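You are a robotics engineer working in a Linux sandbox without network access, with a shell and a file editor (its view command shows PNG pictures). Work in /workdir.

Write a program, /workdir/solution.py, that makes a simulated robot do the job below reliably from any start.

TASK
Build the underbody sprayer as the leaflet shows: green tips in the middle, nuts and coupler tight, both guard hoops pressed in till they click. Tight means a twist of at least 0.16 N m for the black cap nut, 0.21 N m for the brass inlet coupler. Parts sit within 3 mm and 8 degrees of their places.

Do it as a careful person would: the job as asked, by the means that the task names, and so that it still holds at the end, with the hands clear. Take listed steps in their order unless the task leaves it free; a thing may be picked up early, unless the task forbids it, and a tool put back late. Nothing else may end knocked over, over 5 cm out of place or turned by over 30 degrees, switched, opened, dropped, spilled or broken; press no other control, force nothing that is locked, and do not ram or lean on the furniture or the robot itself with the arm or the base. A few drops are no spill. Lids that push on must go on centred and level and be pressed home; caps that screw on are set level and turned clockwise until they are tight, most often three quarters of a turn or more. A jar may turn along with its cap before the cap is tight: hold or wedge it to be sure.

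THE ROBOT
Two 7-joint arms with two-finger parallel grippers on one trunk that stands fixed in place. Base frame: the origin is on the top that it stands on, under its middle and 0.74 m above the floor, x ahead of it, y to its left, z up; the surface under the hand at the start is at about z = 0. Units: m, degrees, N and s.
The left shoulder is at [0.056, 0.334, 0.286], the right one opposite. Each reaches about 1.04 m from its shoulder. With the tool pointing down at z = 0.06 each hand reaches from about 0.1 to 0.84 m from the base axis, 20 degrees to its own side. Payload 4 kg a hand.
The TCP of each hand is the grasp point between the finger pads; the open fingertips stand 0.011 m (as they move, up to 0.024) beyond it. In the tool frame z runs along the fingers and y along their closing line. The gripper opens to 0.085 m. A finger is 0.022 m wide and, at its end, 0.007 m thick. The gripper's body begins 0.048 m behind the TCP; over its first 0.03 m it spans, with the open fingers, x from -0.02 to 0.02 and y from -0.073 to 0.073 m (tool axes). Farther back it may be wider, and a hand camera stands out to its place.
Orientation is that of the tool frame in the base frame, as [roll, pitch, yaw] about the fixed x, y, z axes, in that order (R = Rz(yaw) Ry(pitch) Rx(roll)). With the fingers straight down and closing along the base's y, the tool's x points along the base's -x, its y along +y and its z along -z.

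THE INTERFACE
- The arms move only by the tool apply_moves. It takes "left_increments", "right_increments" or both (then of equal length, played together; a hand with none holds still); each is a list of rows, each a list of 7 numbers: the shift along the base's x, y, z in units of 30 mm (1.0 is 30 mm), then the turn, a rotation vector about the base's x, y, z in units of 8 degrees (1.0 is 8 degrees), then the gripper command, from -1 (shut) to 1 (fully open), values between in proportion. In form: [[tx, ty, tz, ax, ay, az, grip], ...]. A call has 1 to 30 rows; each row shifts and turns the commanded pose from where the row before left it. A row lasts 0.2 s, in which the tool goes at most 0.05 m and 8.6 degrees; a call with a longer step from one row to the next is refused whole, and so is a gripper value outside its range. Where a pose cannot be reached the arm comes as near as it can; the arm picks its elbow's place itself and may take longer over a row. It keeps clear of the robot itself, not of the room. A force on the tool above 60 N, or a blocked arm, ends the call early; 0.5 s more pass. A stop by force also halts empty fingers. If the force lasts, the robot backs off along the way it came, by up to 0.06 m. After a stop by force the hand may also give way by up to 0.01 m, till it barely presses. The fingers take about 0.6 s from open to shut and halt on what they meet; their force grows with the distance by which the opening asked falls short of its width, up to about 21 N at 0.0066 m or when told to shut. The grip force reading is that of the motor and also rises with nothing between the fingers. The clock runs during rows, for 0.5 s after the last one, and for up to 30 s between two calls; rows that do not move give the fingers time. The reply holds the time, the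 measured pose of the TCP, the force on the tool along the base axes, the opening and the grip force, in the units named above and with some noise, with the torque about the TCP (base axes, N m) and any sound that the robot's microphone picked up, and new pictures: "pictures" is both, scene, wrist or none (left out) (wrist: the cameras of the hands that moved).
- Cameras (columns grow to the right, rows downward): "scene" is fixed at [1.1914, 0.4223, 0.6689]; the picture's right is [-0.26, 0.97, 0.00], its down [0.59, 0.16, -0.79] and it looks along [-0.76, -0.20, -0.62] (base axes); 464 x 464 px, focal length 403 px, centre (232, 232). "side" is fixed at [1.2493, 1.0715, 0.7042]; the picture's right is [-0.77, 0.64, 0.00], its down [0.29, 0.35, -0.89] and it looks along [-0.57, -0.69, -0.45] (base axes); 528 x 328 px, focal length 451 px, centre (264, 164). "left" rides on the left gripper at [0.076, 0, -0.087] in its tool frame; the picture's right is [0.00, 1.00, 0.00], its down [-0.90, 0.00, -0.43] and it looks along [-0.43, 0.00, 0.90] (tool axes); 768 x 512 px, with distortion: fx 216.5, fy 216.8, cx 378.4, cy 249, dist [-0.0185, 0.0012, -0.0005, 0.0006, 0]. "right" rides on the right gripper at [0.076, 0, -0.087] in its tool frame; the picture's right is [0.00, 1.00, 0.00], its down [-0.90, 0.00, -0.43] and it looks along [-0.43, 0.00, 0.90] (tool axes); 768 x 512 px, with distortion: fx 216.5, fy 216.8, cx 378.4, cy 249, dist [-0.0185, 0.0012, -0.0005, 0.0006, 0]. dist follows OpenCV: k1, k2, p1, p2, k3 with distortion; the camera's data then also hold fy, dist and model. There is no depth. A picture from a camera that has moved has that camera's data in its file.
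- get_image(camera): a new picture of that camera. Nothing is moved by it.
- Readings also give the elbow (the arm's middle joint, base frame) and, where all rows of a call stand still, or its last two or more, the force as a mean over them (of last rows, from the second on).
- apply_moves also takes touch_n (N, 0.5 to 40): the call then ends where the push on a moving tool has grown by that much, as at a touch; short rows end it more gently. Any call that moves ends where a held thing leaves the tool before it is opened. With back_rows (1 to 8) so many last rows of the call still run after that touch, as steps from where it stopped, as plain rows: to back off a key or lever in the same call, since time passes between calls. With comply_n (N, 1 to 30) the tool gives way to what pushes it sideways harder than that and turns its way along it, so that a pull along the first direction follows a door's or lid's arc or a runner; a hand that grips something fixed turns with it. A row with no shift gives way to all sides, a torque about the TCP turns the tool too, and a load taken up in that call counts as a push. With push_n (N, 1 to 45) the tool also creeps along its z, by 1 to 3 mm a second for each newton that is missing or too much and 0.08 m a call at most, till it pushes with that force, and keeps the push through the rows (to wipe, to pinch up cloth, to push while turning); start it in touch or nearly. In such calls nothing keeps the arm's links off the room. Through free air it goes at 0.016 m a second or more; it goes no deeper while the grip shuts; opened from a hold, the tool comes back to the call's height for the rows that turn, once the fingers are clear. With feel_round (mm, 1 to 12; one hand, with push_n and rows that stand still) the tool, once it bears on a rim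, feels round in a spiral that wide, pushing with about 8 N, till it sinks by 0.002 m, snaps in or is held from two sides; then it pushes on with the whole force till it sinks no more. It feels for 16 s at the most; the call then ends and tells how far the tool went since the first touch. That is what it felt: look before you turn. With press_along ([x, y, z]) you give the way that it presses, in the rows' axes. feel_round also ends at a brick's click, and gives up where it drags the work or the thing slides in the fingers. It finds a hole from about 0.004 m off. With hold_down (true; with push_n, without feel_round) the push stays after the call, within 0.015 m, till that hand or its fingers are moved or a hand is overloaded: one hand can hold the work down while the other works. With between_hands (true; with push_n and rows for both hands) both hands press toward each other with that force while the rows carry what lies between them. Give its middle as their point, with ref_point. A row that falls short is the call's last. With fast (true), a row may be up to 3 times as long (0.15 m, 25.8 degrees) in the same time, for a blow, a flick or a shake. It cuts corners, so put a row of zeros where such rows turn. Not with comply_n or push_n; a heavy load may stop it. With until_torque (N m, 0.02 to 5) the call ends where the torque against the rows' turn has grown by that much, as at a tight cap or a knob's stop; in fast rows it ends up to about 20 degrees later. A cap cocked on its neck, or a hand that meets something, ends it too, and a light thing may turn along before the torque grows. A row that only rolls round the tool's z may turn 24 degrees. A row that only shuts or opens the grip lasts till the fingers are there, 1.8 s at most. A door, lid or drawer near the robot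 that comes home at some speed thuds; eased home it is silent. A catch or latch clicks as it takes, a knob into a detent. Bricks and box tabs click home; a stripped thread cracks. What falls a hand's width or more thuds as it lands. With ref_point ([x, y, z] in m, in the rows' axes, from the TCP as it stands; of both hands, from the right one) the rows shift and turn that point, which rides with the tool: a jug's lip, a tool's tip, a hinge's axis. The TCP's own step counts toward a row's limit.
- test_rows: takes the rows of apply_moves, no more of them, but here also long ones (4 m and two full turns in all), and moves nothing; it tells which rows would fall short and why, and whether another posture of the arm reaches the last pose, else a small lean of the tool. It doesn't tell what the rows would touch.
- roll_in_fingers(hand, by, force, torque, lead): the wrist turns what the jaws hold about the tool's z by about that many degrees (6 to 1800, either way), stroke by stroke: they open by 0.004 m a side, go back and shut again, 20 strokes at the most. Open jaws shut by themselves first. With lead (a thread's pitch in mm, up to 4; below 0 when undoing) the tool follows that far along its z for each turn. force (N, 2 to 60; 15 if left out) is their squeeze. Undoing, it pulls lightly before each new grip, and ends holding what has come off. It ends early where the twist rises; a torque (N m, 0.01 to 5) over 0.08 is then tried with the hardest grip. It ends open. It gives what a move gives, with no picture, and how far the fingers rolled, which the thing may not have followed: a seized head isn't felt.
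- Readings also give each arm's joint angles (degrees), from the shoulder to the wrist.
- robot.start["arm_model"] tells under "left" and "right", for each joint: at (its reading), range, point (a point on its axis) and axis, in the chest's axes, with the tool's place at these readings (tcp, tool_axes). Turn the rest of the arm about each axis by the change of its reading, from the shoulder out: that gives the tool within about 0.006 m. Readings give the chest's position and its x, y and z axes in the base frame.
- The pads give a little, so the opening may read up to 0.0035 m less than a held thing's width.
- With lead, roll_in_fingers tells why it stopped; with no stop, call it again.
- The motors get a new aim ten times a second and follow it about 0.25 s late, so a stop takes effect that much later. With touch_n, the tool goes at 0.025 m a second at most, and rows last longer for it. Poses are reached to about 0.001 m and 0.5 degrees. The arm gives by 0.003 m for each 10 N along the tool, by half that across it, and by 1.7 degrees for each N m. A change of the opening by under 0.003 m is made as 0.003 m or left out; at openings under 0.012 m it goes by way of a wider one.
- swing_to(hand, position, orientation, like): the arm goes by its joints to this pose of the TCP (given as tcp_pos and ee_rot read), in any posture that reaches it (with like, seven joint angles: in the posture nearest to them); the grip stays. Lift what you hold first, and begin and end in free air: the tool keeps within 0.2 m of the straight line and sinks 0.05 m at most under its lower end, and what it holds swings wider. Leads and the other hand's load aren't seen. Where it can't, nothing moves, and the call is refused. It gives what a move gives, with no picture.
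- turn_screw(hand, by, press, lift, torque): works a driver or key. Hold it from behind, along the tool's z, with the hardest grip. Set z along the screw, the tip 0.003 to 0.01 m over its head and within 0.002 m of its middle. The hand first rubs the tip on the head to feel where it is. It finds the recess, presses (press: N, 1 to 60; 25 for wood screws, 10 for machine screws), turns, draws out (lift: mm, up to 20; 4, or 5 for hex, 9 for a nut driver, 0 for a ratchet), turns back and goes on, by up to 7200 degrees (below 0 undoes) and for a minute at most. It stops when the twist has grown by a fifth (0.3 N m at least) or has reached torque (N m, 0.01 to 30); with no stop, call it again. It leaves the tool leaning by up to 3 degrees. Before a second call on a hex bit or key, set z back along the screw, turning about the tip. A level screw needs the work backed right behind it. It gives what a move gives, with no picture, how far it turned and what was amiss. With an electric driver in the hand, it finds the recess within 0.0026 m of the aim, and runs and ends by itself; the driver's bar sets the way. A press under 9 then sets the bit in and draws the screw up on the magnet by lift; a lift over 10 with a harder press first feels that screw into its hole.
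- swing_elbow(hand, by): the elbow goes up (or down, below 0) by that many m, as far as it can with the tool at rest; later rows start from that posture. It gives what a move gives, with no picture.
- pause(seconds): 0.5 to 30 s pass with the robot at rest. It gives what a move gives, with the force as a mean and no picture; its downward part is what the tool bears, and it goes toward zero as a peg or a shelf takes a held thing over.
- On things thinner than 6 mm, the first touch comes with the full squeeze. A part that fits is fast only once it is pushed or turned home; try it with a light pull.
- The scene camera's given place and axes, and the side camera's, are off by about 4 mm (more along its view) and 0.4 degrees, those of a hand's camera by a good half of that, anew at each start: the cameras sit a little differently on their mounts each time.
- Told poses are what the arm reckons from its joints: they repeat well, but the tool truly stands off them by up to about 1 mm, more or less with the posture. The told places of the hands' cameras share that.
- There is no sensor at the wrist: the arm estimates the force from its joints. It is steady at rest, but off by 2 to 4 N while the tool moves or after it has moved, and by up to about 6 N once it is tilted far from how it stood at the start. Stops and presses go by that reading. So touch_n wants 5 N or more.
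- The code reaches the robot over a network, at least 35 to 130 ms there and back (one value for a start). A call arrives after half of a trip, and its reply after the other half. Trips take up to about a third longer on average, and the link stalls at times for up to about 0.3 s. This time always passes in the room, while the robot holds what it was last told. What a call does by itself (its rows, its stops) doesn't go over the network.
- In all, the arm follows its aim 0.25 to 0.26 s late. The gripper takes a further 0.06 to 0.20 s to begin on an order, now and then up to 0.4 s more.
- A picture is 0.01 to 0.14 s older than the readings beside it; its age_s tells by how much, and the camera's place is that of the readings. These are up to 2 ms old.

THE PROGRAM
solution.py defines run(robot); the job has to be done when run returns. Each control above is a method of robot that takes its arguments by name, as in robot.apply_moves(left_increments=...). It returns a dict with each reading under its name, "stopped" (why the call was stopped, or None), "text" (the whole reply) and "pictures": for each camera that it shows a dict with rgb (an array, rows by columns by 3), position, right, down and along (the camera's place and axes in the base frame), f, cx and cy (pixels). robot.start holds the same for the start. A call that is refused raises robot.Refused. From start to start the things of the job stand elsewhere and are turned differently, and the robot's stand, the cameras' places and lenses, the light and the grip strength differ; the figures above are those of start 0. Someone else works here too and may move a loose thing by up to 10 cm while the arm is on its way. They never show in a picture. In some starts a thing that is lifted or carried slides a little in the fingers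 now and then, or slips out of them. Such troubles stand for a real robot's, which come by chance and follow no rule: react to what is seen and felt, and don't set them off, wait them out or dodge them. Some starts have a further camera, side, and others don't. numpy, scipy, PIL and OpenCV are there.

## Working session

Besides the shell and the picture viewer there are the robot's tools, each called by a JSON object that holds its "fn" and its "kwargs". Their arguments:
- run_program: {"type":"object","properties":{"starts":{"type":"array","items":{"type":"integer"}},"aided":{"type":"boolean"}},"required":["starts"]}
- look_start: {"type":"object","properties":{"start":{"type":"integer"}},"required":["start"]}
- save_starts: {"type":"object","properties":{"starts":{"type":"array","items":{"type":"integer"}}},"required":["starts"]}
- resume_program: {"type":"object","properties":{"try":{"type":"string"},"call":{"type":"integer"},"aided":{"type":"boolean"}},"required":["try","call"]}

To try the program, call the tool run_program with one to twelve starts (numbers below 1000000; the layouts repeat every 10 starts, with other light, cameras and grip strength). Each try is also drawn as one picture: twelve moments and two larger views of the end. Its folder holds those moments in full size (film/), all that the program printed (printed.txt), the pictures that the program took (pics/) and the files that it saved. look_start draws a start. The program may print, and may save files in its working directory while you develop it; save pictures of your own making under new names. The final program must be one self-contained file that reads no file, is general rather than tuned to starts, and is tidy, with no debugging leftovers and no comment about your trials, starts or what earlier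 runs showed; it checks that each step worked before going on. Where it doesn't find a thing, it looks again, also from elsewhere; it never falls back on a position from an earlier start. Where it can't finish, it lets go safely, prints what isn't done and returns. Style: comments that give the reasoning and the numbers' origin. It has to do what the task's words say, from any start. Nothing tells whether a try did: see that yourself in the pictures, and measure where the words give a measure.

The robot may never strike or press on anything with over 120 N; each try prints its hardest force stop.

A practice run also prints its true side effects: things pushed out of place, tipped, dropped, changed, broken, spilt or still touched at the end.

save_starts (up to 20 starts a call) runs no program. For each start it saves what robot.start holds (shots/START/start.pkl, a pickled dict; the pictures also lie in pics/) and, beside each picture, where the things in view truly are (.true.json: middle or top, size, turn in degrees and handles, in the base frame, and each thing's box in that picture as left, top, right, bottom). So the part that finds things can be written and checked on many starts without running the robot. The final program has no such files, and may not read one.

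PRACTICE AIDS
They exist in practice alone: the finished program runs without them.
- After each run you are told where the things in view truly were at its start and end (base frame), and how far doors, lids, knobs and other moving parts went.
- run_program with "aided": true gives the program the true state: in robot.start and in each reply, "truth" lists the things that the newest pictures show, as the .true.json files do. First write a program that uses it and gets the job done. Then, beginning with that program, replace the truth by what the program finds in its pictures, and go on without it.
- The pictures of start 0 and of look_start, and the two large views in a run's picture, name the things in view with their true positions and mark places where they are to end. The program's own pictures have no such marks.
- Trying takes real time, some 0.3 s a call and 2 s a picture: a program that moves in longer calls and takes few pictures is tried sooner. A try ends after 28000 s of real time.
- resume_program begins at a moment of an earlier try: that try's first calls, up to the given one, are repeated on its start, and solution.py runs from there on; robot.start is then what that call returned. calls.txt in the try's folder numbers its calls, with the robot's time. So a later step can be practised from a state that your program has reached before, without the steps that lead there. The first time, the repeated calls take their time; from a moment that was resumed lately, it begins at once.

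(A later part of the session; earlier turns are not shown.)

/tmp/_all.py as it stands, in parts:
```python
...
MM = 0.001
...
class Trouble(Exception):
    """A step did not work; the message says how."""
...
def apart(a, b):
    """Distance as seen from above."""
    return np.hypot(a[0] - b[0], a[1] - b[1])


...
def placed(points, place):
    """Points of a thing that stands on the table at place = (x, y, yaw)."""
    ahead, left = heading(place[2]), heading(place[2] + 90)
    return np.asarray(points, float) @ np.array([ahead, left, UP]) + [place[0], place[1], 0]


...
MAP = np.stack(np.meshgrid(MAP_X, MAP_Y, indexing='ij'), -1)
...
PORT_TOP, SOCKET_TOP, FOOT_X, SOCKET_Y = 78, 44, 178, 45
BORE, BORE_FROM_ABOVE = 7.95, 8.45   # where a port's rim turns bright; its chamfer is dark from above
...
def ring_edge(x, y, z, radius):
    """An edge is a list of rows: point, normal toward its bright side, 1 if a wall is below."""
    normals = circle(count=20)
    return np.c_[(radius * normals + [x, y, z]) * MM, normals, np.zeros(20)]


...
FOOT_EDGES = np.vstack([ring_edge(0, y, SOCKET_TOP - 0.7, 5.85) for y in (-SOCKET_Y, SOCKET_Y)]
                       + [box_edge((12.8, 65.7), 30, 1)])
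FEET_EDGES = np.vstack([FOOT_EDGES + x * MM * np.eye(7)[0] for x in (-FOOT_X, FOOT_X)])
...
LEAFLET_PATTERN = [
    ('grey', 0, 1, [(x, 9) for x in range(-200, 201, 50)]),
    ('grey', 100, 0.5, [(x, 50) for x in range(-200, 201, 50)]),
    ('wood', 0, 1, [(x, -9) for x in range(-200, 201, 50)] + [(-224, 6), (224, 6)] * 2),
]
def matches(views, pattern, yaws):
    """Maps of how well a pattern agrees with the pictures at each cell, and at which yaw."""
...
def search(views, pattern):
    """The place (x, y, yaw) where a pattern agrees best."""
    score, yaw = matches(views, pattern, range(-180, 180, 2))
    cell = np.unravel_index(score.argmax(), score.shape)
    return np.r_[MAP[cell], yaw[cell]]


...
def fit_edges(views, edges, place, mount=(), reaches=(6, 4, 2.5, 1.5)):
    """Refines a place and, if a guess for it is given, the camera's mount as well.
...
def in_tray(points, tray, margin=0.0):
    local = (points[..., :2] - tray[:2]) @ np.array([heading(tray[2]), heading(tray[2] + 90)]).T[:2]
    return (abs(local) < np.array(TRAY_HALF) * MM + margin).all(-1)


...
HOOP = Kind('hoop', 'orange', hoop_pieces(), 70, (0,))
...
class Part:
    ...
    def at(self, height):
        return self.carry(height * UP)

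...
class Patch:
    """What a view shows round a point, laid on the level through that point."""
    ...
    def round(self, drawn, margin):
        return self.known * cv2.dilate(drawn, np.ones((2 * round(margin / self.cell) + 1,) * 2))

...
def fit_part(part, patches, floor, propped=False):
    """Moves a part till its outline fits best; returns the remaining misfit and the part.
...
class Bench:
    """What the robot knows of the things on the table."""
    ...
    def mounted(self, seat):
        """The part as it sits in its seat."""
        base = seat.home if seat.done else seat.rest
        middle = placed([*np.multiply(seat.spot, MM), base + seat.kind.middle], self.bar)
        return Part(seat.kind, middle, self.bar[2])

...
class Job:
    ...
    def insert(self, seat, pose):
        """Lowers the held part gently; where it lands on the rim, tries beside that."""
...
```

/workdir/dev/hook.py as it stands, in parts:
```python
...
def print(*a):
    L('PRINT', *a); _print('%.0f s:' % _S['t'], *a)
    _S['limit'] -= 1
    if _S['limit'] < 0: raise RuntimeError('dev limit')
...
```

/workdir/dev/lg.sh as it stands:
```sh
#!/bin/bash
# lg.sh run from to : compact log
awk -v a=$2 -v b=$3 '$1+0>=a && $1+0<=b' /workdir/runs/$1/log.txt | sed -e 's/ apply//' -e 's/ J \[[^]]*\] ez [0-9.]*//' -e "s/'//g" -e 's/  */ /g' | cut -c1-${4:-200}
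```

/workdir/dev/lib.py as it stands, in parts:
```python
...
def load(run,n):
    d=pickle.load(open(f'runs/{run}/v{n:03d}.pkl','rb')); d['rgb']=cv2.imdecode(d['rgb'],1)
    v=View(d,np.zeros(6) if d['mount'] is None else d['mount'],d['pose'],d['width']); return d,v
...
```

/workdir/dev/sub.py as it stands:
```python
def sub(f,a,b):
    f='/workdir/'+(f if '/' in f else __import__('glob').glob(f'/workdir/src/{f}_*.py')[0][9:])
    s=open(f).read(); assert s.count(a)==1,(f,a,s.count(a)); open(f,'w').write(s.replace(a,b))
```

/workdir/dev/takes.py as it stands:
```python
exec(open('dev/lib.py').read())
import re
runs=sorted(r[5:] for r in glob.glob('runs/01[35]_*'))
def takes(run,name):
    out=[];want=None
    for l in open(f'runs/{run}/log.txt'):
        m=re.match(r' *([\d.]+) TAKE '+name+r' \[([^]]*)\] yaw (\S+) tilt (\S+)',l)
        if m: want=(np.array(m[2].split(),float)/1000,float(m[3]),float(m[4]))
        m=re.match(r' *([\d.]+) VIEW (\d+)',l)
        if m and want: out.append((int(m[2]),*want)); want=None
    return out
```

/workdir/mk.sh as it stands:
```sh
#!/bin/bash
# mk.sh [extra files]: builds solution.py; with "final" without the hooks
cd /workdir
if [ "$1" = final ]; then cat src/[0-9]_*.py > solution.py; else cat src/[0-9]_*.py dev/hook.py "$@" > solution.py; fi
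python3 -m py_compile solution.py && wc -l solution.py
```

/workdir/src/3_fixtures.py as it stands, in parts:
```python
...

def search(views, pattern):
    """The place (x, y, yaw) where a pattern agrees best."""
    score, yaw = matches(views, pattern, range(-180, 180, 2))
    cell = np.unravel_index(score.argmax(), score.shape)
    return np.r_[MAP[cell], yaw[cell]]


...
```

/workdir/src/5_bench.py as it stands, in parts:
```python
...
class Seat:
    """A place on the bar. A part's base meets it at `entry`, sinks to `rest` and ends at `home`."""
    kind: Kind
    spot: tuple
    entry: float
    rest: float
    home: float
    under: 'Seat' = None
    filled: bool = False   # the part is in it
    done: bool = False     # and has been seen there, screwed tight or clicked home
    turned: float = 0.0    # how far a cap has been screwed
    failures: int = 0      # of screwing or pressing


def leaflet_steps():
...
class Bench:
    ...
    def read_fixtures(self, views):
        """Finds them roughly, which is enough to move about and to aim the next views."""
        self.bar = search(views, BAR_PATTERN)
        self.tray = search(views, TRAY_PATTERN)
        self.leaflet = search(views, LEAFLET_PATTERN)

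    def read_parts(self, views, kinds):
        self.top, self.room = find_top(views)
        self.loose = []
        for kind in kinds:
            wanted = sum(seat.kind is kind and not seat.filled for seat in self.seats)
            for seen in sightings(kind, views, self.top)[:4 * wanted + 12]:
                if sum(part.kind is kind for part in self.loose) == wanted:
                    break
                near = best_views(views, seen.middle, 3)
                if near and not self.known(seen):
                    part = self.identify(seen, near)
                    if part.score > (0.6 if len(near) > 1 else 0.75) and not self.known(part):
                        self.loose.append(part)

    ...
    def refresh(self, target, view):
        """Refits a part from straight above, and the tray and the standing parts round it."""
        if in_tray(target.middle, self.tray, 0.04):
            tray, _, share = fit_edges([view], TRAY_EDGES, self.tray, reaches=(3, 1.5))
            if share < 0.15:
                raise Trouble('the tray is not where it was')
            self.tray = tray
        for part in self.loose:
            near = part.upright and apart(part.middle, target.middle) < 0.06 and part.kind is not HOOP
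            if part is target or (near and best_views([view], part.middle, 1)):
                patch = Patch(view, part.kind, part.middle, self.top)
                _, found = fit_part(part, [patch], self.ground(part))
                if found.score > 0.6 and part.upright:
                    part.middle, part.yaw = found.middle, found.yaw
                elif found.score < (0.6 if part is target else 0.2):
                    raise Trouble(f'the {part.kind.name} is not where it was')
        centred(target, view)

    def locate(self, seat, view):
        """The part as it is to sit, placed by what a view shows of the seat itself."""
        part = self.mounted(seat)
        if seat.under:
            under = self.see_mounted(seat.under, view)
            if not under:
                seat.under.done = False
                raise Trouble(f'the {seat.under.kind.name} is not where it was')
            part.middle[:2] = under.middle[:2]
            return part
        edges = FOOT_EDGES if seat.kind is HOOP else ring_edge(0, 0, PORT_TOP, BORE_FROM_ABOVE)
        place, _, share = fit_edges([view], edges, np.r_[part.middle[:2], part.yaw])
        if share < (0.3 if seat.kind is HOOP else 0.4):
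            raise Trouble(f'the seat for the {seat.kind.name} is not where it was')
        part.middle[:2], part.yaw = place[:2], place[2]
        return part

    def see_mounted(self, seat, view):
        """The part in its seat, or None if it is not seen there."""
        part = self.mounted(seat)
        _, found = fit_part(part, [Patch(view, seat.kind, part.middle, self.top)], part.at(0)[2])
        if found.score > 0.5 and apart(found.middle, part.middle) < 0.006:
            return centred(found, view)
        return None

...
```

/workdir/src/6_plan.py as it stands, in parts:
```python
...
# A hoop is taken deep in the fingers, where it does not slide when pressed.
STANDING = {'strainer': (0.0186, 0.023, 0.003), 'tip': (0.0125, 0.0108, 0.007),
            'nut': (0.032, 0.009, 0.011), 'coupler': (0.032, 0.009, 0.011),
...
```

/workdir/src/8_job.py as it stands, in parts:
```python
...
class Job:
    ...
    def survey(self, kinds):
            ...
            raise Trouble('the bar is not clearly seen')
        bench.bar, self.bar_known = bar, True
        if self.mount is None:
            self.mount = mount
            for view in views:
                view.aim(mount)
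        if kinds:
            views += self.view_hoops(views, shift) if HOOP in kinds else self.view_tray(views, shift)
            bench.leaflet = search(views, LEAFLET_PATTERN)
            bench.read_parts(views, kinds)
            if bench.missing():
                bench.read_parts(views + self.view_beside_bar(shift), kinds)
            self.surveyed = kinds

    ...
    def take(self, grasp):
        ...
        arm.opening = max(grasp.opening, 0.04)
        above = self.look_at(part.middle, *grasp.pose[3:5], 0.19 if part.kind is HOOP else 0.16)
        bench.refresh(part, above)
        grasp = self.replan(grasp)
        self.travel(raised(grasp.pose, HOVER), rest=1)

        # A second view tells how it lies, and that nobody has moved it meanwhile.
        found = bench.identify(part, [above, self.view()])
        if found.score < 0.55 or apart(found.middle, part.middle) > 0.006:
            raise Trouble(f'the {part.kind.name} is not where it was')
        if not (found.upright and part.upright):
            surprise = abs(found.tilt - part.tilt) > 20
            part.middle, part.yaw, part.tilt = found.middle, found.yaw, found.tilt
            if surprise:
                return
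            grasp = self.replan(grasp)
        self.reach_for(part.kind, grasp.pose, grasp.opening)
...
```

```bash
cd /workdir && dev/lg.sh 015_start44 25 75 170 | grep -v "VIEW" | head -70
```

```text
 26.0 #12 10 p [408.8 187.7 196.8 0.0 5.1 0.0] F [-1.9, 0.6, 1.0] Mz 0.02 w 85.1 
 26.0 best 260 [ 0.4079 0.1876 -8.5844] [-1.7744 1.3072 -1.2689 0.4203 5.8214 0.38 ] share 0.64
 32.2 #14 8 p [646.4 26.9 143.6 -13.1 7.8 -0.1] F [-1.3, 1.1, 1.1] Mz 0.04 w 85.1 
 33.9 #16 5 p [644.0 181.2 144.1 -7.0 8.3 0.2] F [-0.1, 0.4, 1.3] Mz -0.13 w 85.1 
 35.7 #18 5 p [643.3 323.5 143.3 -0.8 8.0 0.1] F [-1.2, 0.3, 0.5] Mz 0.01 w 85.1 
 35.7 best 270 [0.7199 0.1713 0.0964] [] share 0.54
 35.7 SURVEY bar [ 0.4079 0.1876 -8.5844] tray [0.7199 0.1713 0.0964] leaflet [ 0.349 -0.022 -166. ] mount [-1.7744 1.3072 -1.2689 0.4203 5.8214 0.38 ]
 35.7 black nut [665.3 275.9 16.5] yaw 0 tilt 0 score 0.88
 35.7 black nut [665.5 223.8 16.5] yaw 0 tilt 0 score 0.89
 35.7 black nut [665.7 120.0 16.5] yaw 0 tilt 0 score 0.92
 35.7 black nut [665.6 171.8 16.5] yaw 0 tilt 0 score 0.88
 35.7 brass coupler [652.4 -71.8 15.9] yaw -22 tilt 90 score 0.88
 35.7 red strainer [788.5 7.4 27.5] yaw 0 tilt 0 score 0.89
 35.7 blue strainer [768.8 135.7 31.5] yaw 0 tilt 0 score 0.85
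 35.7 blue strainer [749.7 257.8 31.5] yaw 0 tilt 0 score 0.85
 35.7 blue strainer [634.1 322.2 27.5] yaw 0 tilt 0 score 0.89
 35.7 blue strainer [787.0 339.9 27.5] yaw 0 tilt 0 score 0.89
 35.7 green tip [721.7 223.9 15.0] yaw 0 tilt 0 score 0.82
 35.7 green tip [721.8 119.1 15.0] yaw 0 tilt 0 score 0.81
 35.7 yellow tip [721.7 171.6 15.0] yaw 0 tilt 0 score 0.78
 35.7 yellow tip [746.6 319.6 11.0] yaw 0 tilt 0 score 0.70
 35.7 TAKE blue strainer [634.1 322.2 27.5] yaw 0 tilt 0 score 0.89 pose [634.1 322.2 46.8 0.0 0.0 0.0] open 28.6 cost 0.0 for (132, -12)
 48.2 #20 4 p [558.9 322.5 100.9 0.2 -0.2 0.0] F [-1.0, -0.5, 0.0] Mz -0.03 w 40.3 
 48.2 edges 270 [0.7197 0.1718 0.0795] share 1.00
 48.2 REPLAN blue strainer [634.1 322.4 27.5] yaw 0 tilt 0 score 0.89 pose [634.1 322.4 46.8 0.0 0.0 0.0] open 28.6 cost 0.0
 49.6 #22 3 p [633.8 321.9 91.5 0.2 -0.3 0.0] F [-0.2, 0.5, 0.8] Mz -0.04 w 40.3 
 49.6 identify blue strainer [636.2 316.9 10.0] yaw 116 tilt 83 score 0.34
 49.6 PRINT Trying again: the blue strainer is not where it was.
 52.1 #24 7 p [633.7 322.6 161.8 0.2 -0.2 0.0] F [-1.7, 1.1, -0.9] Mz 0.13 w 40.6 
 55.1 #25 12 p [383.4 214.5 203.2 -75.3 0.1 0.0] F [-0.8, 1.3, -0.2] Mz 0.15 w 85.1 
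 59.7 #27 20 p [384.3 203.8 202.9 64.8 0.2 0.1] F [0.0, 2.1, 0.5] Mz -0.06 w 85.1 
 62.4 #29 10 p [388.3 208.9 197.2 -0.1 5.3 0.2] F [-1.4, 0.5, -0.3] Mz -0.07 w 85.1 
 62.4 best 260 [ 0.4079 0.1876 -8.5732] [] share 0.61
 65.3 #31 8 p [616.4 46.7 142.7 -13.2 7.9 -0.1] F [0.5, 1.5, 0.4] Mz 0.08 w 85.1 
 67.0 #33 5 p [615.5 200.1 144.0 -6.8 8.3 0.0] F [-0.3, 0.3, 0.5] Mz 0.03 w 85.1 
 68.7 #35 5 p [615.3 342.6 142.8 0.3 8.4 0.0] F [-0.6, 0.6, 1.0] Mz -0.01 w 85.1 
 68.7 best 270 [0.7201 0.1714 0.1055] [] share 0.59
 68.7 SURVEY bar [ 0.4079 0.1876 -8.5732] tray [0.7201 0.1714 0.1055] leaflet [ 0.358 -0.016 -170. ] mount [-1.7744 1.3072 -1.2689 0.4203 5.8214 0.38 ]
 68.7 black nut [665.6 275.7 16.5] yaw 0 tilt 0 score 0.89
 68.7 black nut [665.5 223.8 16.5] yaw 0 tilt 0 score 0.87
 68.7 black nut [665.9 120.2 16.5] yaw 0 tilt 0 score 0.92
 68.7 black nut [665.6 172.0 16.5] yaw 0 tilt 0 score 0.87
 68.7 brass coupler [652.9 -70.7 15.9] yaw -25 tilt 90 score 0.87
 68.7 red strainer [789.9 8.1 27.5] yaw 0 tilt 0 score 0.89
 68.7 blue strainer [563.8 329.5 27.5] yaw 0 tilt 0 score 0.91
 68.7 blue strainer [768.9 135.9 31.5] yaw 0 tilt 0 score 0.86
 68.7 blue strainer [749.9 257.9 31.5] yaw 0 tilt 0 score 0.86
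 68.7 blue strainer [787.1 339.9 27.5] yaw 0 tilt 0 score 0.90
 68.7 green tip [722.3 119.0 15.0] yaw 0 tilt 0 score 0.81
 68.7 green tip [722.1 223.8 15.0] yaw 0 tilt 0 score 0.80
 68.7 yellow tip [746.8 319.5 11.0] yaw 0 tilt 0 score 0.70
 68.7 yellow tip [722.4 171.4 15.0] yaw 0 tilt 0 score 0.75
 68.7 TAKE blue strainer [563.8 329.5 27.5] yaw 0 tilt 0 score 0.91 pose [563.8 329.5 46.8 0.0 0.0 0.0] open 28.6 cost 0.0 for (132, -12)
```

```bash
cd /workdir && cat > dev/t_port.py <<'E'
exec(open('dev/takes.py').read())
def ports(run):
    out=[];n=None;spot=None;cur=None
    for l in open(f'runs/{run}/log.txt'):
        m=re.match(r' *([\d.]+) VIEW (\d+)',l)
        if m:
            n=int(m[2])
            if spot: cur=[n,spot,None]; out.append(cur); spot=None
        m=re.match(r' *([\d.]+) PUT \w+ (\w+) \((.*), (.*)\)',l)
        if m:
            cur=None
            if m[2]=='strainer': spot=(int(m[3]),int(m[4]))
        m=re.match(r' *([\d.]+) SEEN \w+ strainer \[([^]]*)\]',l)
        if m and cur: cur[2]=np.array(m[2].split(),float)/1000; cur=None
    return out
if __name__=='__main__':
  E=[]
  for run in runs:
    for n,spot,seen in ports(run)[:7]:
        d,v=load(run,n); bar=d['bar']; p=placed([*np.multiply(spot,MM),0],bar)
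        ring=ring_edge(0,0,PORT_TOP,BORE_FROM_ABOVE); pl=np.r_[p[:2],bar[2]]
        B,_,sb=fit_edges([v],ring,pl); C,_,sc=fit_edges([v],ring,pl,reaches=(2,1.5))
        D,_,sd=fit_edges([v],FEET_EDGES,bar,reaches=(3,1.5)); D=placed([*np.multiply(spot,MM),0],D)
        outer=ring_edge(0,0,PORT_TOP,11); 
        f=lambda q:'%5.1f %5.1f'%tuple((q[:2]-p[:2])*1000)
        print(run[-2:],'%3d'%n,'%5d'%spot[0],'seen',f(seen) if seen is not None else '    -     -','| B',f(B),'%.2f'%sb,'| C',f(C),'%.2f'%sc,'| D',f(D),'%.2f'%sd)
E
python3 dev/t_port.py
```

```text
31  10  -132 seen  -1.0   0.2 | B  -0.3  -0.0 0.65 | C  -0.3  -0.0 0.65 | D  -0.1   0.2 0.61
31  14   -46 seen  -0.2  -0.5 | B   0.1  -0.6 0.50 | C   0.0  -0.7 0.45 | D   0.0   0.0 0.00
31  18    46 seen   0.1  -0.1 | B  -0.5   0.4 0.70 | C  -0.4   0.3 0.70 | D  -0.5   1.3 0.65
31  22   132 seen   0.4   0.6 | B   0.1   0.8 0.95 | C   0.2   0.6 0.85 | D   0.3   0.8 0.50
31  26     0 seen  -0.0   0.0 | B  -0.8   0.4 0.90 | C  -0.8   0.5 0.85 | D  -0.1  -0.8 0.71
33  10  -132 seen  -0.4   0.8 | B  -0.3  -0.0 0.80 | C  -0.3  -0.0 0.80 | D  -0.4   0.1 0.52
33  14     0 seen   0.1   0.9 | B  -0.3   0.1 0.80 | C  -0.3   0.0 0.65 | D  -0.3   0.0 0.75
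33  18   -46 seen  -0.4   0.2 | B  -0.5   0.2 0.80 | C  -0.5   0.1 0.75 | D  -0.3   0.3 0.67
33  22    46 seen  -0.2   0.5 | B   0.3  -0.4 0.55 | C   0.2  -0.3 0.50 | D   0.1   0.1 0.82
33  26   132 seen  -0.0   1.1 | B  -0.3   0.1 0.80 | C  -0.2   0.2 0.75 | D  -0.0   0.1 0.67
39  10  -132 seen   0.0  -0.5 | B  -0.5  -0.3 0.80 | C  -0.5  -0.3 0.80 | D  -0.4   0.5 0.45
39  14     0 seen   0.9  -0.0 | B  -0.1  -0.1 0.90 | C  -0.1  -0.0 0.90 | D  13.5  29.4 0.62
39  18   -46 seen   0.2  -0.5 | B  -0.5  -0.4 0.80 | C  -0.5  -0.4 0.80 | D  -3.3   9.9 0.34
39  22    46 seen   0.4   0.2 | B  -0.8  -0.2 0.90 | C  -0.8  -0.2 0.80 | D  -0.4   1.7 0.92
39  30   132 seen   0.2  -0.3 | B  -0.4  -0.5 1.00 | C  -0.4  -0.5 1.00 | D  -0.3  -0.7 0.61
40  10  -132 seen  -0.0   0.2 | B  -0.1  -0.6 0.80 | C  -0.2  -0.6 0.80 | D  -0.0   0.2 0.58
40  14   -46 seen   0.4   0.7 | B  -0.1  -0.0 0.70 | C  -0.1   0.0 0.70 | D   0.0  -0.1 1.00
40  18    46 seen   0.7   1.3 | B   0.3   0.3 0.60 | C   0.3   0.3 0.60 | D   0.3   0.4 0.56
40  22   132 seen   0.8   1.0 | B   1.3   0.3 0.70 | C   1.4   0.4 0.80 | D   1.1   0.4 0.59
40  26     0 seen   0.3   0.5 | B  -0.4   0.8 0.70 | C  -0.4   0.9 0.80 | D  -0.4  -0.0 0.80
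41  10  -132 seen  -0.0   0.5 | B   0.1   0.4 1.00 | C   0.1   0.4 1.00 | D  -0.1   0.4 0.52
41  14   -46 seen   0.1   1.1 | B   0.1   0.2 0.90 | C   0.1   0.2 0.90 | D   0.0   0.0 0.00
41  18    46 seen   0.4   0.4 | B  -0.2   0.3 0.90 | C  -0.2   0.3 0.85 | D   0.3  -0.3 0.84
41  22   132 seen   0.3   0.3 | B   0.2   0.5 0.90 | C   0.2   0.5 0.90 | D   0.5   0.4 0.53
41  26     0 seen  -0.3   0.9 | B  -0.2   0.5 0.90 | C  -0.2   0.4 0.80 | D   0.2  -0.4 0.70
42  10   132 seen  -0.6   0.5 | B  -0.4   0.6 0.85 | C  -0.4   0.6 0.85 | D   0.1   0.4 0.52
42  14     0 seen  -0.5  -0.4 | B  -0.9   0.4 0.95 | C  -0.8   0.2 0.95 | D   9.3  -8.7 0.33
42  18    46 seen  -0.5  -0.5 | B  -0.4   0.0 0.85 | C  -0.4   0.1 0.85 | D  -0.1  -0.3 0.70
42  22   -46 seen  -0.8   0.1 | B  -0.4   0.2 1.00 | C  -0.4   0.2 1.00 | D  -0.0   0.2 0.71
42  26  -132 seen   0.1   0.2 | B   0.0   0.7 0.95 | C   0.0   0.7 1.00 | D   0.4   0.3 0.47
43  10  -132 seen  -0.1   0.7 | B  -0.1   0.2 0.65 | C  -0.1   0.2 0.65 | D  -0.3   0.4 0.58
43  14   -46 seen   0.1   0.2 | B   0.1   0.1 0.70 | C   0.1   0.1 0.70 | D   0.1   0.3 0.78
43  18     0 seen  -0.1   0.2 | B   0.0   0.1 0.95 | C   0.1   0.1 0.95 | D   0.1   0.1 0.57
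43  22    46 seen  -0.2  -0.5 | B   0.2  -0.4 0.65 | C   0.2  -0.5 0.75 | D   0.8  -0.3 0.78
43  26   132 seen  -0.1   0.1 | B   0.7   0.2 0.80 | C   0.7   0.2 0.80 | D   0.8   0.5 0.53
44  18   132 seen   0.0   0.1 | B  -0.2  -0.6 0.55 | C  -0.2  -0.7 0.65 | D   0.0   0.3 0.70
44  22    46 seen  -0.6   0.2 | B  -0.3  -0.3 0.70 | C  -0.2  -0.4 0.75 | D   8.6  39.9 0.20
44  26   -46 seen  -0.6   0.7 | B  -0.1   0.2 0.80 | C  -0.1   0.2 0.80 | D   6.0  12.1 0.53
44  30  -132 seen  -0.1   0.1 | B  -0.1   0.8 1.00 | C  -0.0   0.7 1.00 | D  -0.1   0.2 0.42
44  34     0 seen   0.4   0.2 | B  -0.4   0.3 1.00 | C  -0.5   0.3 0.95 | D  -0.3   0.3 0.54
45  10   132 seen   0.4   0.2 | B   0.1  -0.1 0.75 | C   0.1  -0.1 0.75 | D   0.0   0.0 0.48
45  14    46 seen  -0.2  -0.2 | B  -0.3  -0.2 0.60 | C  -0.3  -0.2 0.70 | D  -2.3   2.1 0.33
45  18   -46 seen  -0.4  -0.4 | B  -0.3  -0.7 0.60 | C  -0.4  -0.7 0.60 | D   0.5   2.2 0.78
45  22  -132 seen   0.7   0.1 | B   0.1   0.4 1.00 | C   0.1   0.4 1.00 | D   0.3   0.2 0.55
45  26     0 seen   0.4   0.0 | B  -0.2   0.1 0.80 | C  -0.2   0.1 0.80 | D  -0.4   0.6 0.73
46  10  -132 seen  -0.7  -0.7 | B  -0.3  -0.0 1.00 | C  -0.3  -0.0 1.00 | D  -0.2   0.2 0.47
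46  14   -46 seen  -0.1  -0.6 | B  -0.4  -0.1 1.00 | C  -0.4  -0.1 1.00 | D  -0.8   8.0 0.45
46  18    46 seen   0.2  -0.8 | B  -0.4   0.2 0.95 | C  -0.4   0.2 0.95 | D   0.1   0.1 0.79
46  22   132 seen  -0.7  -0.7 | B  -0.3   0.0 0.95 | C  -0.3   0.0 0.95 | D   0.2  -0.1 0.77
46  26     0 seen  -1.4  -0.7 | B  -0.7   0.3 0.95 | C  -0.7   0.4 0.95 | D  -0.3   0.8 0.48
47  10  -132 seen   0.5   0.3 | B   0.4   0.0 0.80 | C   0.4   0.0 0.80 | D   0.3   0.3 0.53
47  14   -46 seen   0.2   1.3 | B   0.5   0.7 0.80 | C   0.5   0.7 0.75 | D   0.5   0.6 0.62
47  18    46 seen   1.5   1.1 | B   0.6   1.1 0.95 | C   0.6   1.1 0.95 | D   0.4   0.9 0.67
47  22     0 seen   0.6   1.5 | B   0.1   0.7 0.80 | C   0.1   0.7 0.80 | D  -0.5   0.4 0.56
47  26   132 seen   1.0   1.1 | B   0.2   0.9 0.75 | C   0.2   0.9 0.75 | D   0.6   1.0 0.54
48  10     0 seen  -0.1   0.2 | B   2.1   0.8 0.40 | C  -0.3  -1.3 0.55 | D   1.0  28.6 0.56
48  14   132 seen  -0.2  -0.2 | B   0.2  -0.9 0.65 | C   0.1  -0.9 0.60 | D   0.0   0.4 0.67
48  18    46 seen     -     - | B   2.7   0.9 0.25 | C   0.0  -1.4 0.60 | D -11.9 -39.1 0.36
48  22    46 seen  -0.5  -0.6 | B   0.3  -1.2 0.65 | C   0.1  -1.2 0.65 | D -23.9 -63.0 0.14
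49  10     0 seen  -0.3  -0.1 | B  -0.2   0.3 0.85 | C  -0.2   0.4 0.85 | D  15.7  33.7 0.43
49  14  -132 seen   0.1  -0.0 | B  -0.1   0.3 1.00 | C  -0.1   0.3 1.00 | D  -0.3   0.6 0.45
49  18   -46 seen  -0.0   0.2 | B  -0.2   0.0 0.85 | C  -0.2   0.0 0.90 | D  -1.8   8.1 0.41
49  22    46 seen  -0.3  -0.4 | B  -0.1   0.3 0.90 | C  -0.1   0.4 0.95 | D   6.0  25.0 0.41
49  30   132 seen   0.2  -0.2 | B  -0.0   0.2 1.00 | C  -0.0   0.2 1.00 | D   0.2  -0.0 0.62
```

```bash
cd /workdir && grep -H "PRINT" runs/01[35]_*/log.txt | cut -c1-150 | grep -v "is built" | awk -F: '{k=$1 $3 $4; c[k]++; if(c[k]<=2) print}' | head -60
```

```text
runs/013_start31/log.txt: 363.6 PRINT Trying again: the arm did not arrive (out of reach).
runs/013_start31/log.txt: 369.1 PRINT Trying again: the arm did not arrive (out of reach).
runs/013_start33/log.txt: 305.1 PRINT Trying again: the yellow tip is not where it was.
runs/013_start33/log.txt: 784.9 PRINT Trying again: the yellow tip is not where it was.
runs/013_start33/log.txt: 969.6 PRINT Trying again: the arm did not arrive (stopped in row 3 (left hand): the held thing left the tool; the commanded 
runs/013_start33/log.txt:1005.7 PRINT Trying again: the arm did not arrive (stopped in row 15 (left hand): the held thing left the tool; the commanded
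runs/013_start33/log.txt:1030.9 PRINT Trying again: no brass coupler is found within reach.
runs/013_start33/log.txt:1044.1 PRINT Trying again: the bar is not clearly seen.
runs/013_start33/log.txt:1067.0 PRINT Trying again: no brass coupler is found within reach.
runs/013_start33/log.txt:1298.2 PRINT Trying again: the arm did not arrive (out of reach).
runs/013_start37/log.txt:  32.0 PRINT Trying again: the tray is not clearly seen.
runs/013_start37/log.txt:  44.9 PRINT Trying again: the bar is not clearly seen.
runs/013_start37/log.txt:  57.7 PRINT Trying again: the bar is not clearly seen.
runs/013_start39/log.txt: 585.6 PRINT Trying again: the green tip is not where it was.
runs/013_start39/log.txt: 599.8 PRINT Trying again: the bar is not clearly seen.
runs/015_start40/log.txt: 322.3 PRINT Trying again: the fingers met something beside the black nut.
runs/015_start40/log.txt:1123.5 PRINT Trying again: no orange hoop is found within reach.
runs/015_start40/log.txt:1147.2 PRINT Trying again: the orange hoop is not where it was.
runs/015_start40/log.txt:1185.2 PRINT Trying again: the orange hoop is not where it was.
runs/015_start40/log.txt:1229.2 PRINT Trying again: no orange hoop is found within reach.
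runs/015_start41/log.txt: 216.6 PRINT Trying again: the yellow tip is not where it was.
runs/015_start41/log.txt: 245.2 PRINT Trying again: the yellow tip is not where it was.
runs/015_start42/log.txt: 895.9 PRINT Trying again: a move ended early (stopped in row 6 (left hand): the held thing left the tool; the commanded pose
runs/015_start43/log.txt: 203.1 PRINT Trying again: the fingers missed the green tip.
runs/015_start43/log.txt: 266.2 PRINT Trying again: the fingers missed the yellow tip.
runs/015_start43/log.txt: 302.7 PRINT Trying again: the fingers missed the yellow tip.
runs/015_start44/log.txt:  49.6 PRINT Trying again: the blue strainer is not where it was.
runs/015_start45/log.txt: 925.3 PRINT Trying again: a move ended early (stopped in row 8 (left hand): the held thing left the tool; the commanded pose
runs/015_start48/log.txt: 118.5 PRINT Trying again: the seat for the blue strainer is not where it was.
runs/015_start48/log.txt: 202.3 PRINT Trying again: no blue strainer is found within reach.
runs/015_start48/log.txt: 265.6 PRINT Trying again: no blue strainer is found within reach.
```

```bash
cd /workdir && dev/lg.sh 015_start42 865 935 200 | grep -v "VIEW\|edges" | head -50; echo; dev/lg.sh 015_start45 890 960 200 | grep -v "VIEW\|edges" | head -50
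```

```text
 866.5 #537 11 {touch_n: 8} p [474.7 110.9 28.8 60.4 -29.7 0.3] F [0.3, 1.8, 0.0] Mz 0.1 w 42.9 
 868.2 #538 1 p [474.5 110.9 28.6 60.2 -30.0 0.0] F [0.4, 0.6, -0.2] Mz 0.03 w 31.7 
 870.4 #539 8 p [474.3 111.0 74.3 60.2 -29.9 -0.1] F [0.3, 1.1, -1.9] Mz -0.1 w 31.7 
 870.4 SETDOWN brass coupler [472.0 104.0 12.5] yaw 1 tilt 0 score 0.00
 875.5 #540 22 p [459.0 104.1 65.0 0.8 60.0 0.1] F [0.4, -0.7, 2.4] Mz 0.17 w 31.7 
 877.7 #541 8 {touch_n: 8} p [459.6 104.1 26.9 0.8 59.9 0.2] F [1.4, -1.2, 3.2] Mz 0.22 w 31.7 
 880.4 #542 11 {touch_n: 5} p [459.4 103.6 21.3 0.9 60.0 0.0] F [-0.1, -1.0, 5.2] Mz 0.14 w 31.7 STOP stopped in row 11 (left hand): the force on the tool changed by as much as was asked; the commande
 881.9 #543 1 p [459.3 103.6 21.2 0.9 59.9 0.0] F [0.0, -1.0, 4.9] Mz 0.15 w 39.7 
 883.5 #544 5 p [458.8 104.3 65.7 0.8 59.9 0.1] F [0.6, -0.9, 2.4] Mz 0.14 w 39.7 
 883.5 TAKE brass coupler [472.0 104.0 12.5] yaw 1 tilt 0 score 0.00 pose [472.0 104.0 31.9 -30.0 0.0 0.0] open 42.0 cost 0.0 for (0, 46)
 887.4 #545 15 p [405.7 141.9 86.0 -30.3 0.1 -0.2] F [0.1, 0.9, 0.5] Mz -0.1 w 42.9 
 887.4 REPLAN brass coupler [471.8 103.3 12.5] yaw 1 tilt 0 score 0.00 pose [471.8 103.3 31.9 -30.0 0.0 0.0] open 42.0 cost 0.0
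 889.0 #547 3 p [472.0 102.5 76.0 -30.3 0.1 -0.2] F [0.7, 0.9, 0.9] Mz -0.05 w 42.9 
 889.0 identify brass coupler [471.4 103.4 12.5] yaw 1 tilt 0 score 0.78
 890.5 #549 1 p [471.7 103.3 77.3 -29.8 -0.1 0.0] F [-0.8, 0.7, -0.5] Mz -0.03 w 42.9 
 893.3 #550 11 {touch_n: 8} p [471.9 103.2 31.3 -29.8 -0.1 -0.1] F [0.4, 0.8, 0.5] Mz -0.04 w 42.9 
 894.3 #551 1 p [471.9 103.2 31.6 -29.8 -0.1 -0.1] F [-0.1, 0.7, 0.5] Mz -0.02 w 31.7 
 895.9 #552 8 p [471.3 103.6 60.4 -29.8 -0.1 -0.1] F [0.5, 2.4, -0.8] Mz -0.05 w 14.7 STOP stopped in row 6 (left hand): the held thing left the tool; the commanded pose is now the measured one 
 895.9 PRINT Trying again: a move ended early (stopped in row 6 (left hand): the held thing left the tool; the commanded pose is now the measured one).
 896.9 #553 1 p [471.4 103.5 60.7 -29.8 -0.1 0.0] F [0.6, 2.3, 0.0] Mz -0.05 w 22.7 
 898.9 #554 7 p [471.1 104.0 130.3 -29.8 -0.1 0.0] F [-0.9, 0.2, 0.4] Mz -0.03 w 22.7 
 901.2 #555 8 p [415.3 221.3 203.6 -75.1 0.1 0.2] F [-1.5, 0.7, 0.3] Mz 0.01 w 85.1 
 905.9 #557 20 p [416.0 209.8 203.9 65.0 -0.0 0.1] F [-1.0, 0.8, 0.0] Mz -0.02 w 85.1 
 908.7 #559 10 p [420.2 215.7 197.6 0.0 4.9 -0.2] F [0.7, 1.6, -0.9] Mz 0.01 w 85.1 
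 908.7 best 160 [ 0.393 0.2327 16.5441] [] share 0.65
 912.0 #561 9 p [663.5 7.3 142.7 -13.5 8.0 -0.1] F [0.6, 0.8, 1.4] Mz 0.0 w 85.1 
 913.9 #563 5 p [661.9 161.5 143.4 -7.6 8.0 0.2] F [0.7, 0.5, -0.2] Mz -0.04 w 85.1 
 915.7 #565 5 p [661.3 304.5 143.3 -1.5 8.1 -0.1] F [0.3, 0.1, 2.2] Mz -0.12 w 85.1 
 915.7 best 270 [0.7193 0.1689 0.1344] [] share 0.64
 915.7 SURVEY bar [ 0.393 0.2327 16.5441] tray [0.7193 0.1689 0.1344] leaflet [ 0.397 -0.073 164. ] mount [ 0.8158 2.3097 -4.3623 1.7992 0.2232 -0.1184]
 915.7 brass coupler [470.7 102.4 12.5] yaw 0 tilt 0 score 0.67
 915.7 TAKE brass coupler [470.7 102.4 12.5] yaw 0 tilt 0 score 0.67 pose [470.7 102.4 31.9 -30.0 0.0 0.0] open 42.0 cost 0.0 for (0, 46)
 921.9 #567 10 p [404.2 140.1 85.7 -30.0 -0.0 0.2] F [0.3, 0.8, 1.6] Mz 0.1 w 41.9 
 921.9 REPLAN brass coupler [470.4 103.7 12.5] yaw 0 tilt 0 score 0.67 pose [470.4 103.7 31.9 -30.0 0.0 0.0] open 42.0 cost 0.0
 923.5 #569 3 p [471.4 102.9 76.9 -30.0 -0.1 0.2] F [-0.5, 0.6, 0.3] Mz -0.01 w 41.9 
 923.5 identify brass coupler [469.8 103.9 12.5] yaw 0 tilt 0 score 0.79
 925.1 #571 1 p [471.2 103.1 77.2 -30.0 -0.0 0.2] F [-0.4, 0.5, 0.4] Mz 0.0 w 41.9 
 928.1 #572 11 {touch_n: 8} p [470.6 103.5 31.5 -30.0 -0.0 0.2] F [0.6, 1.7, 0.1] Mz 0.15 w 41.9 
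 929.6 #573 1 p [470.7 103.5 31.4 -30.0 -0.0 0.2] F [0.5, 1.8, -0.4] Mz 0.09 w 31.7 
 931.8 #574 8 p [470.8 103.4 76.7 -30.0 -0.1 -0.2] F [0.1, 1.9, -0.6] Mz 0.03 w 31.7 
 931.8 PUT brass coupler (0, 46)

 891.7 #567 8 p [695.0 -50.3 77.4 -95.3 18.1 0.1] F [-1.2, 0.2, -3.2] Mz -0.03 w 31.9 
 891.7 SETDOWN brass coupler [472.0 104.0 15.9] yaw 61 tilt 90 score 0.00
 898.1 #568 29 p [470.3 100.9 77.3 60.7 18.1 0.2] F [0.1, 0.8, -1.0] Mz 0.03 w 31.9 
 900.3 #569 8 {touch_n: 8} p [470.7 100.2 39.5 60.7 17.7 -0.1] F [0.2, -0.4, 0.2] Mz 0.1 w 31.9 
 903.3 #570 11 {touch_n: 5} p [470.0 100.0 32.2 60.7 17.8 -0.2] F [0.0, 1.2, 3.2] Mz -0.09 w 31.9 STOP stopped in row 11 (left hand): the force on the tool changed by as much as was asked; the command
 904.8 #571 1 p [470.0 99.9 32.1 60.7 17.8 -0.2] F [-0.1, 1.1, 2.7] Mz -0.09 w 40.0 
 906.4 #572 5 p [470.3 100.5 77.2 60.7 17.7 -0.2] F [-0.8, -0.5, -1.1] Mz -0.03 w 40.0 
 906.4 TAKE brass coupler [472.0 104.0 15.9] yaw 61 tilt 90 score 0.00 pose [478.3 115.2 25.2 -119.4 54.0 0.0] open 42.0 cost 2.6 -> brass coupler [472.0 104.0 12.5] yaw 151 tilt 0 score 0.00 tool [-2
 913.4 #573 30 p [492.9 137.0 130.3 -119.2 0.1 0.2] F [-1.3, 1.2, 0.1] Mz 0.22 w 43.2 
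 914.8 #574 4 p [492.5 137.3 66.6 -119.3 21.2 -0.2] F [-0.5, 0.7, 0.4] Mz 0.12 w 43.2 
 914.8 REPLAN brass coupler [472.0 104.0 15.9] yaw 61 tilt 90 score 0.00 pose [478.3 115.2 25.2 -119.4 54.0 0.0] open 42.0 cost 2.6 -> brass coupler [472.0 104.0 12.5] yaw 151 tilt 0 score 0.00 tool [
 917.2 #576 6 p [479.6 114.7 70.4 -119.2 54.3 0.0] F [-1.8, 0.4, -0.9] Mz 0.09 w 43.2 
 917.2 identify brass coupler [475.2 103.5 15.9] yaw 60 tilt 90 score 0.88
 917.2 REPLAN brass coupler [475.2 103.5 15.9] yaw 60 tilt 90 score 0.00 pose [481.7 114.7 25.2 -120.0 54.0 -0.0] open 42.0 cost 2.6 -> brass coupler [472.0 104.0 12.5] yaw 151 tilt 0 score 0.00 tool 
 919.1 #578 1 p [482.3 114.1 70.1 -119.7 54.3 0.0] F [-3.3, 1.2, -3.4] Mz 0.32 w 43.2 
 922.0 #579 11 {touch_n: 8} p [482.1 114.4 24.3 -119.7 54.3 0.0] F [-4.0, 0.1, -0.6] Mz 0.33 w 43.2 
 923.2 #580 1 p [482.3 114.3 24.8 -120.2 53.9 0.5] F [-4.4, 0.1, -1.5] Mz 0.42 w 31.6 
 925.3 #581 8 p [481.9 113.9 69.6 -120.1 53.9 0.5] F [-4.6, -0.3, -2.5] Mz 0.45 w 0.0 STOP stopped in row 8 (left hand): the held thing left the tool; the commanded pose is now the measured one 
 925.3 PRINT Trying again: a move ended early (stopped in row 8 (left hand): the held thing left the tool; the commanded pose is now the measured one).
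 926.5 #582 1 p [481.9 113.9 69.7 -120.2 53.9 0.5] F [-4.5, -0.1, -2.6] Mz 0.45 w 7.9 
 928.5 #583 7 p [481.2 114.6 139.9 -120.2 53.8 0.5] F [-3.6, 0.1, -2.5] Mz 0.32 w 7.9 
 930.3 #584 5 p [481.9 114.0 330.4 -120.2 53.8 0.5] F [-5.0, -0.8, -1.9] Mz 0.43 w 7.9 
 936.2 #585 swing 0 {hand: left, position: [0.35, 0.22, 0.33], orientation: [180, 0, 0], like: [20, 2, 0, 102, 0, 76, -20]} p [350.2 220.0 330.2 -0.1 0.1 -0.1] F [-0.9, -2.3, -1.1] Mz -0.02 w 7.9 
 939.0 #586 11 p [428.2 272.0 203.1 -75.1 -0.1 0.2] F [-1.1, 0.1, 0.9] Mz 0.18 w 84.8 
 943.7 #588 20 p [425.6 260.7 202.9 65.3 -0.2 0.0] F [-1.0, 0.8, -1.9] Mz 0.04 w 84.8 
 946.4 #590 10 p [430.5 266.2 196.5 -0.1 4.8 0.0] F [1.3, 0.6, -0.3] Mz -0.02 w 84.8 
 946.4 best 160 [0.4049 0.2834 7.5366] [] share 0.59
 949.8 #592 9 p [662.9 7.3 142.8 -13.5 8.0 -0.2] F [-3.9, 1.0, -1.4] Mz 0.14 w 84.8 
 951.5 #594 5 p [662.7 162.0 143.1 -7.7 8.1 0.0] F [-1.5, 0.2, -0.3] Mz 0.0 w 84.8 
 953.2 #596 5 p [662.4 304.1 143.0 -1.5 8.1 0.2] F [-0.9, -1.2, -0.4] Mz 0.01 w 84.8 
 953.2 best 270 [0.7208 0.1705 0.1328] [] share 0.67
 953.2 identify brass coupler [497.7 101.8 19.1] yaw 80 tilt 109 score 0.84
 953.2 SURVEY bar [0.4049 0.2834 7.5366] tray [0.7208 0.1705 0.1328] leaflet [ 0.295 0.011 172. ] mount [-1.598 1.0099 -1.9408 0.283 -1.2146 -0.4918]
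 953.2 brass coupler [497.7 101.8 19.1] yaw 80 tilt 109 score 0.84
 953.2 TAKE brass coupler [497.7 101.8 19.1] yaw 80 tilt 109 score 0.84 pose [498.6 106.7 34.2 -100.3 18.0 0.0] open 42.0 cost 8.7 -> brass coupler [424.0 80.0 15.9] yaw 175 tilt 90 score 0.00 tool [-
```

```bash
cd /workdir && cat > /tmp/t.py <<'E'
exec(open('dev/takes.py').read())
top=np.ones(MAP.shape[:2],np.uint8)
from collections import defaultdict
F=defaultdict(list); T=defaultdict(list)
for run in runs:
    want=None
    for l in open(f'runs/{run}/log.txt'):
        m=re.match(r' *([\d.]+) PUT (\w+ \w+) \((.*), (.*)\)',l)
        if m: want=(m[2],(int(m[3]),int(m[4])))
        m=re.match(r' *([\d.]+) VIEW (\d+)',l)
        if m: n=int(m[2])
        if m and want:
            d,v=load(run,n); b=Bench(); b.bar=d['bar']; b.top=top
            seat=[s for s in b.seats if s.kind.name==want[0] and s.spot==want[1]][0]
            part=b.mounted(seat); _,f=fit_part(part,[Patch(v,seat.kind,part.middle,top)],part.at(0)[2])
            F[want[0]].append((round(f.score,2),round(apart(f.middle,part.middle)*1000))); want=None
        m=re.match(r' *([\d.]+) SEEN (\w+ \w+) .*score (.*)',l)
        if m: T[m[2]].append(float(m[3]))
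for k in F: print(k,'false',[(float(a),b) for a,b in sorted(F[k])[::-1][:6]],'true',sorted(T[k])[:5])
E
python3 /tmp/t.py
```

```text
blue strainer false [(0.0, 0), (0.0, 0), (0.0, 0), (0.0, 0), (0.0, 0), (0.0, 0)] true [0.79, 0.8, 0.8, 0.8, 0.8]
red strainer false [(0.0, 0), (0.0, 0), (0.0, 0), (0.0, 0), (0.0, 0), (0.0, 0)] true [0.78, 0.78, 0.79, 0.79, 0.79]
yellow tip false [(0.23, 7), (0.08, 3), (0.06, 3), (0.05, 3), (0.05, 2), (0.04, 2)] true [0.6, 0.63, 0.67, 0.68, 0.69]
green tip false [(0.0, 1), (0.0, 1), (0.0, 1), (0.0, 1), (0.0, 1), (0.0, 1)] true [0.86, 0.86, 0.87, 0.87, 0.88]
black nut false [(0.44, 18), (0.26, 8), (0.19, 5), (0.18, 8), (0.15, 4), (0.13, 7)] true [0.63, 0.67, 0.68, 0.69, 0.69]
brass coupler false [(0.04, 0), (0.02, 0), (0.01, 3), (0.01, 0), (0.01, 0), (0.01, 0)] true [0.78, 0.8, 0.8, 0.81, 0.81]
orange hoop false [(0.18, 1), (0.18, 0), (0.05, 4), (0.04, 4), (0.0, 1), (0.0, 0)] true [0.9, 0.91, 0.91, 0.92, 0.92]
```

```bash
cd /workdir && cat > /tmp/e2.py <<'E'
import sys; sys.path.insert(0,'dev')
from sub import sub
sub('3','''def search(views, pattern):
    """The place (x, y, yaw) where a pattern agrees best."""
    score, yaw = matches(views, pattern, range(-180, 180, 2))
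    cell = np.unravel_index(score.argmax(), score.shape)
''','''def search(views, pattern, allowed=True):
    """The place (x, y, yaw) where a pattern agrees best."""
    score, yaw = matches(views, pattern, range(-180, 180, 2))
    cell = np.unravel_index((score * allowed).argmax(), score.shape)
''')
sub('5','''        self.leaflet = search(views, LEAFLET_PATTERN)

    def read_parts(self, views, kinds):
''','''        self.read_leaflet(views)

    def read_leaflet(self, views):
        """The tray's long sides look much like the leaflet's foot, so they are left out."""
        self.leaflet = search(views, LEAFLET_PATTERN, ~in_tray(MAP, self.tray, 0.04))

    def read_parts(self, views, kinds):
        if self.top is None:   # only the first survey takes in the whole leaflet
            self.read_leaflet(views)
''')
sub('8','''            bench.leaflet = search(views, LEAFLET_PATTERN)
''','')
sub('5',"(0.6 if len(near) > 1 else 0.75)","(0.55 if len(near) > 1 else 0.7)")
sub('5',"if found.score > 0.6 and part.upright:","if found.score > 0.45 and part.upright:")
sub('5',"elif found.score < (0.6 if part is target else 0.2):","elif found.score < (0.45 if part is target else 0.2):")
sub('5',"if found.score > 0.5 and apart(","if found.score > 0.4 and apart(")
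sub('8',"if found.score < 0.55 or","if found.score < 0.45 or")
sub('5','''        edges = FOOT_EDGES if seat.kind is HOOP else ring_edge(0, 0, PORT_TOP, BORE_FROM_ABOVE)
        place, _, share = fit_edges([view], edges, np.r_[part.middle[:2], part.yaw])
        if share < (0.3 if seat.kind is HOOP else 0.4):
            raise Trouble(f'the seat for the {seat.kind.name} is not where it was')
        part.middle[:2], part.yaw = place[:2], place[2]
        return part
''','''        surveyed = np.r_[part.middle[:2], part.yaw]
        if seat.kind is HOOP:
            place, _, share = fit_edges([view], FOOT_EDGES, surveyed)
        else:   # a bore's edge can be faint; this view and the survey are each good to 0.5 mm
            bore = ring_edge(0, 0, PORT_TOP, BORE_FROM_ABOVE)
            place, _, share = fit_edges([view], bore, surveyed, reaches=(2, 1.5))
            place = (place + surveyed) / 2
        if share > 0.3:
            part.middle[:2], part.yaw = place[:2], place[2]
        elif not seat.doubted:   # once a new survey has found the bar, that is gone by
            seat.doubted = True
            raise Trouble(f'the seat for the {seat.kind.name} is not clearly seen')
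        return part
''')
sub('5','''    failures: int = 0      # of screwing or pressing
''','''    failures: int = 0      # of screwing or pressing
    doubted: bool = False  # a close view did not show the seat clearly
''')
sub('6',"'tip': (0.0125, 0.0108, 0.007)","'tip': (0.0125, 0.0123, 0.007)")
E
python3 /tmp/e2.py && ./mk.sh && dev/lg.sh 015_start43 195 204 220; dev/lg.sh 015_start40 312 323 220
```

```text
1696 solution.py
 195.8 #105 11 p [648.7 228.0 88.3 -10.1 -0.1 0.0] F [0.8, -1.4, 0.1] Mz 0.0 w 39.8 
 195.8 VIEW 28
 195.8 edges 270 [0.7228 0.1626 1.8618] share 0.53
 195.8 REPLAN green tip [723.0 214.7 15.0] yaw 0 tilt 0 score 0.79 pose [723.0 214.7 38.8 -10.0 0.0 0.0] open 22.5 cost 0.1
 197.5 #107 3 p [722.7 214.9 84.2 -10.2 -0.0 0.0] F [0.9, -0.8, -0.3] Mz -0.11 w 39.8 
 197.5 VIEW 29
 197.5 identify green tip [722.6 214.7 15.0] yaw 0 tilt 0 score 0.85
 199.4 #109 1 p [722.5 214.8 83.7 -10.2 -0.1 0.0] F [0.8, -0.8, -1.0] Mz -0.1 w 22.6 
 202.1 #110 11 {touch_n: 8} p [722.4 214.5 37.5 -10.2 -0.1 0.0] F [-0.2, -1.1, -0.2] Mz 0.08 w 22.6 
 203.1 #111 1 p [722.8 214.5 39.1 -10.2 -0.1 0.0] F [0.8, -0.8, 1.9] Mz -0.05 w 16.8 
 203.1 PRINT Trying again: the fingers missed the green tip.
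 312.8 #173 3 p [271.4 247.9 159.7 -20.2 0.1 -0.3] F [1.0, -0.3, 0.9] Mz 0.25 w 21.1 
 312.8 VIEW 43
 312.8 SEEN green tip [343.4 223.6 91.5] yaw 179 tilt 0 score 0.90
 312.8 DONE green tip (46, -12) turned 0
 312.8 TAKE black nut [664.5 117.1 16.5] yaw 0 tilt 0 score 0.95 pose [664.5 117.1 35.9 -20.0 0.0 0.0] open 42.0 cost 0.0 for (-132, -12)
 316.9 #175 11 p [593.1 143.3 89.0 -20.2 -0.0 0.1] F [-0.1, -0.8, 0.1] Mz 0.07 w 42.2 
 316.9 VIEW 44
 316.9 edges 270 [0.7185 0.1693 0.0629] share 0.87
 316.9 edges 40 [ 0.6645 0.1174 -0.472 ] share 0.97
 316.9 REPLAN black nut [664.5 117.4 16.5] yaw 0 tilt 0 score 0.95 pose [664.5 117.4 35.9 -20.0 0.0 0.0] open 42.0 cost 0.0
 318.6 #177 3 p [664.1 116.5 80.9 -20.2 -0.0 0.0] F [-0.1, -1.0, 1.6] Mz 0.09 w 42.2 
 318.6 VIEW 45
 318.6 identify black nut [664.4 117.6 16.5] yaw 0 tilt 0 score 0.88
 319.8 #179 1 p [664.7 117.7 80.9 -20.2 -0.0 0.0] F [0.2, -1.3, 1.2] Mz 0.16 w 42.2 
 322.3 #180 11 {touch_n: 8} p [665.2 117.3 48.6 -20.1 0.4 0.3] F [0.2, -1.0, 0.8] Mz 0.18 w 42.2 STOP stopped in row 10 (left hand): the force on the tool changed by as much as was asked; the commanded pose now l 
 322.3 PRINT Trying again: the fingers met something beside the black nut.
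```

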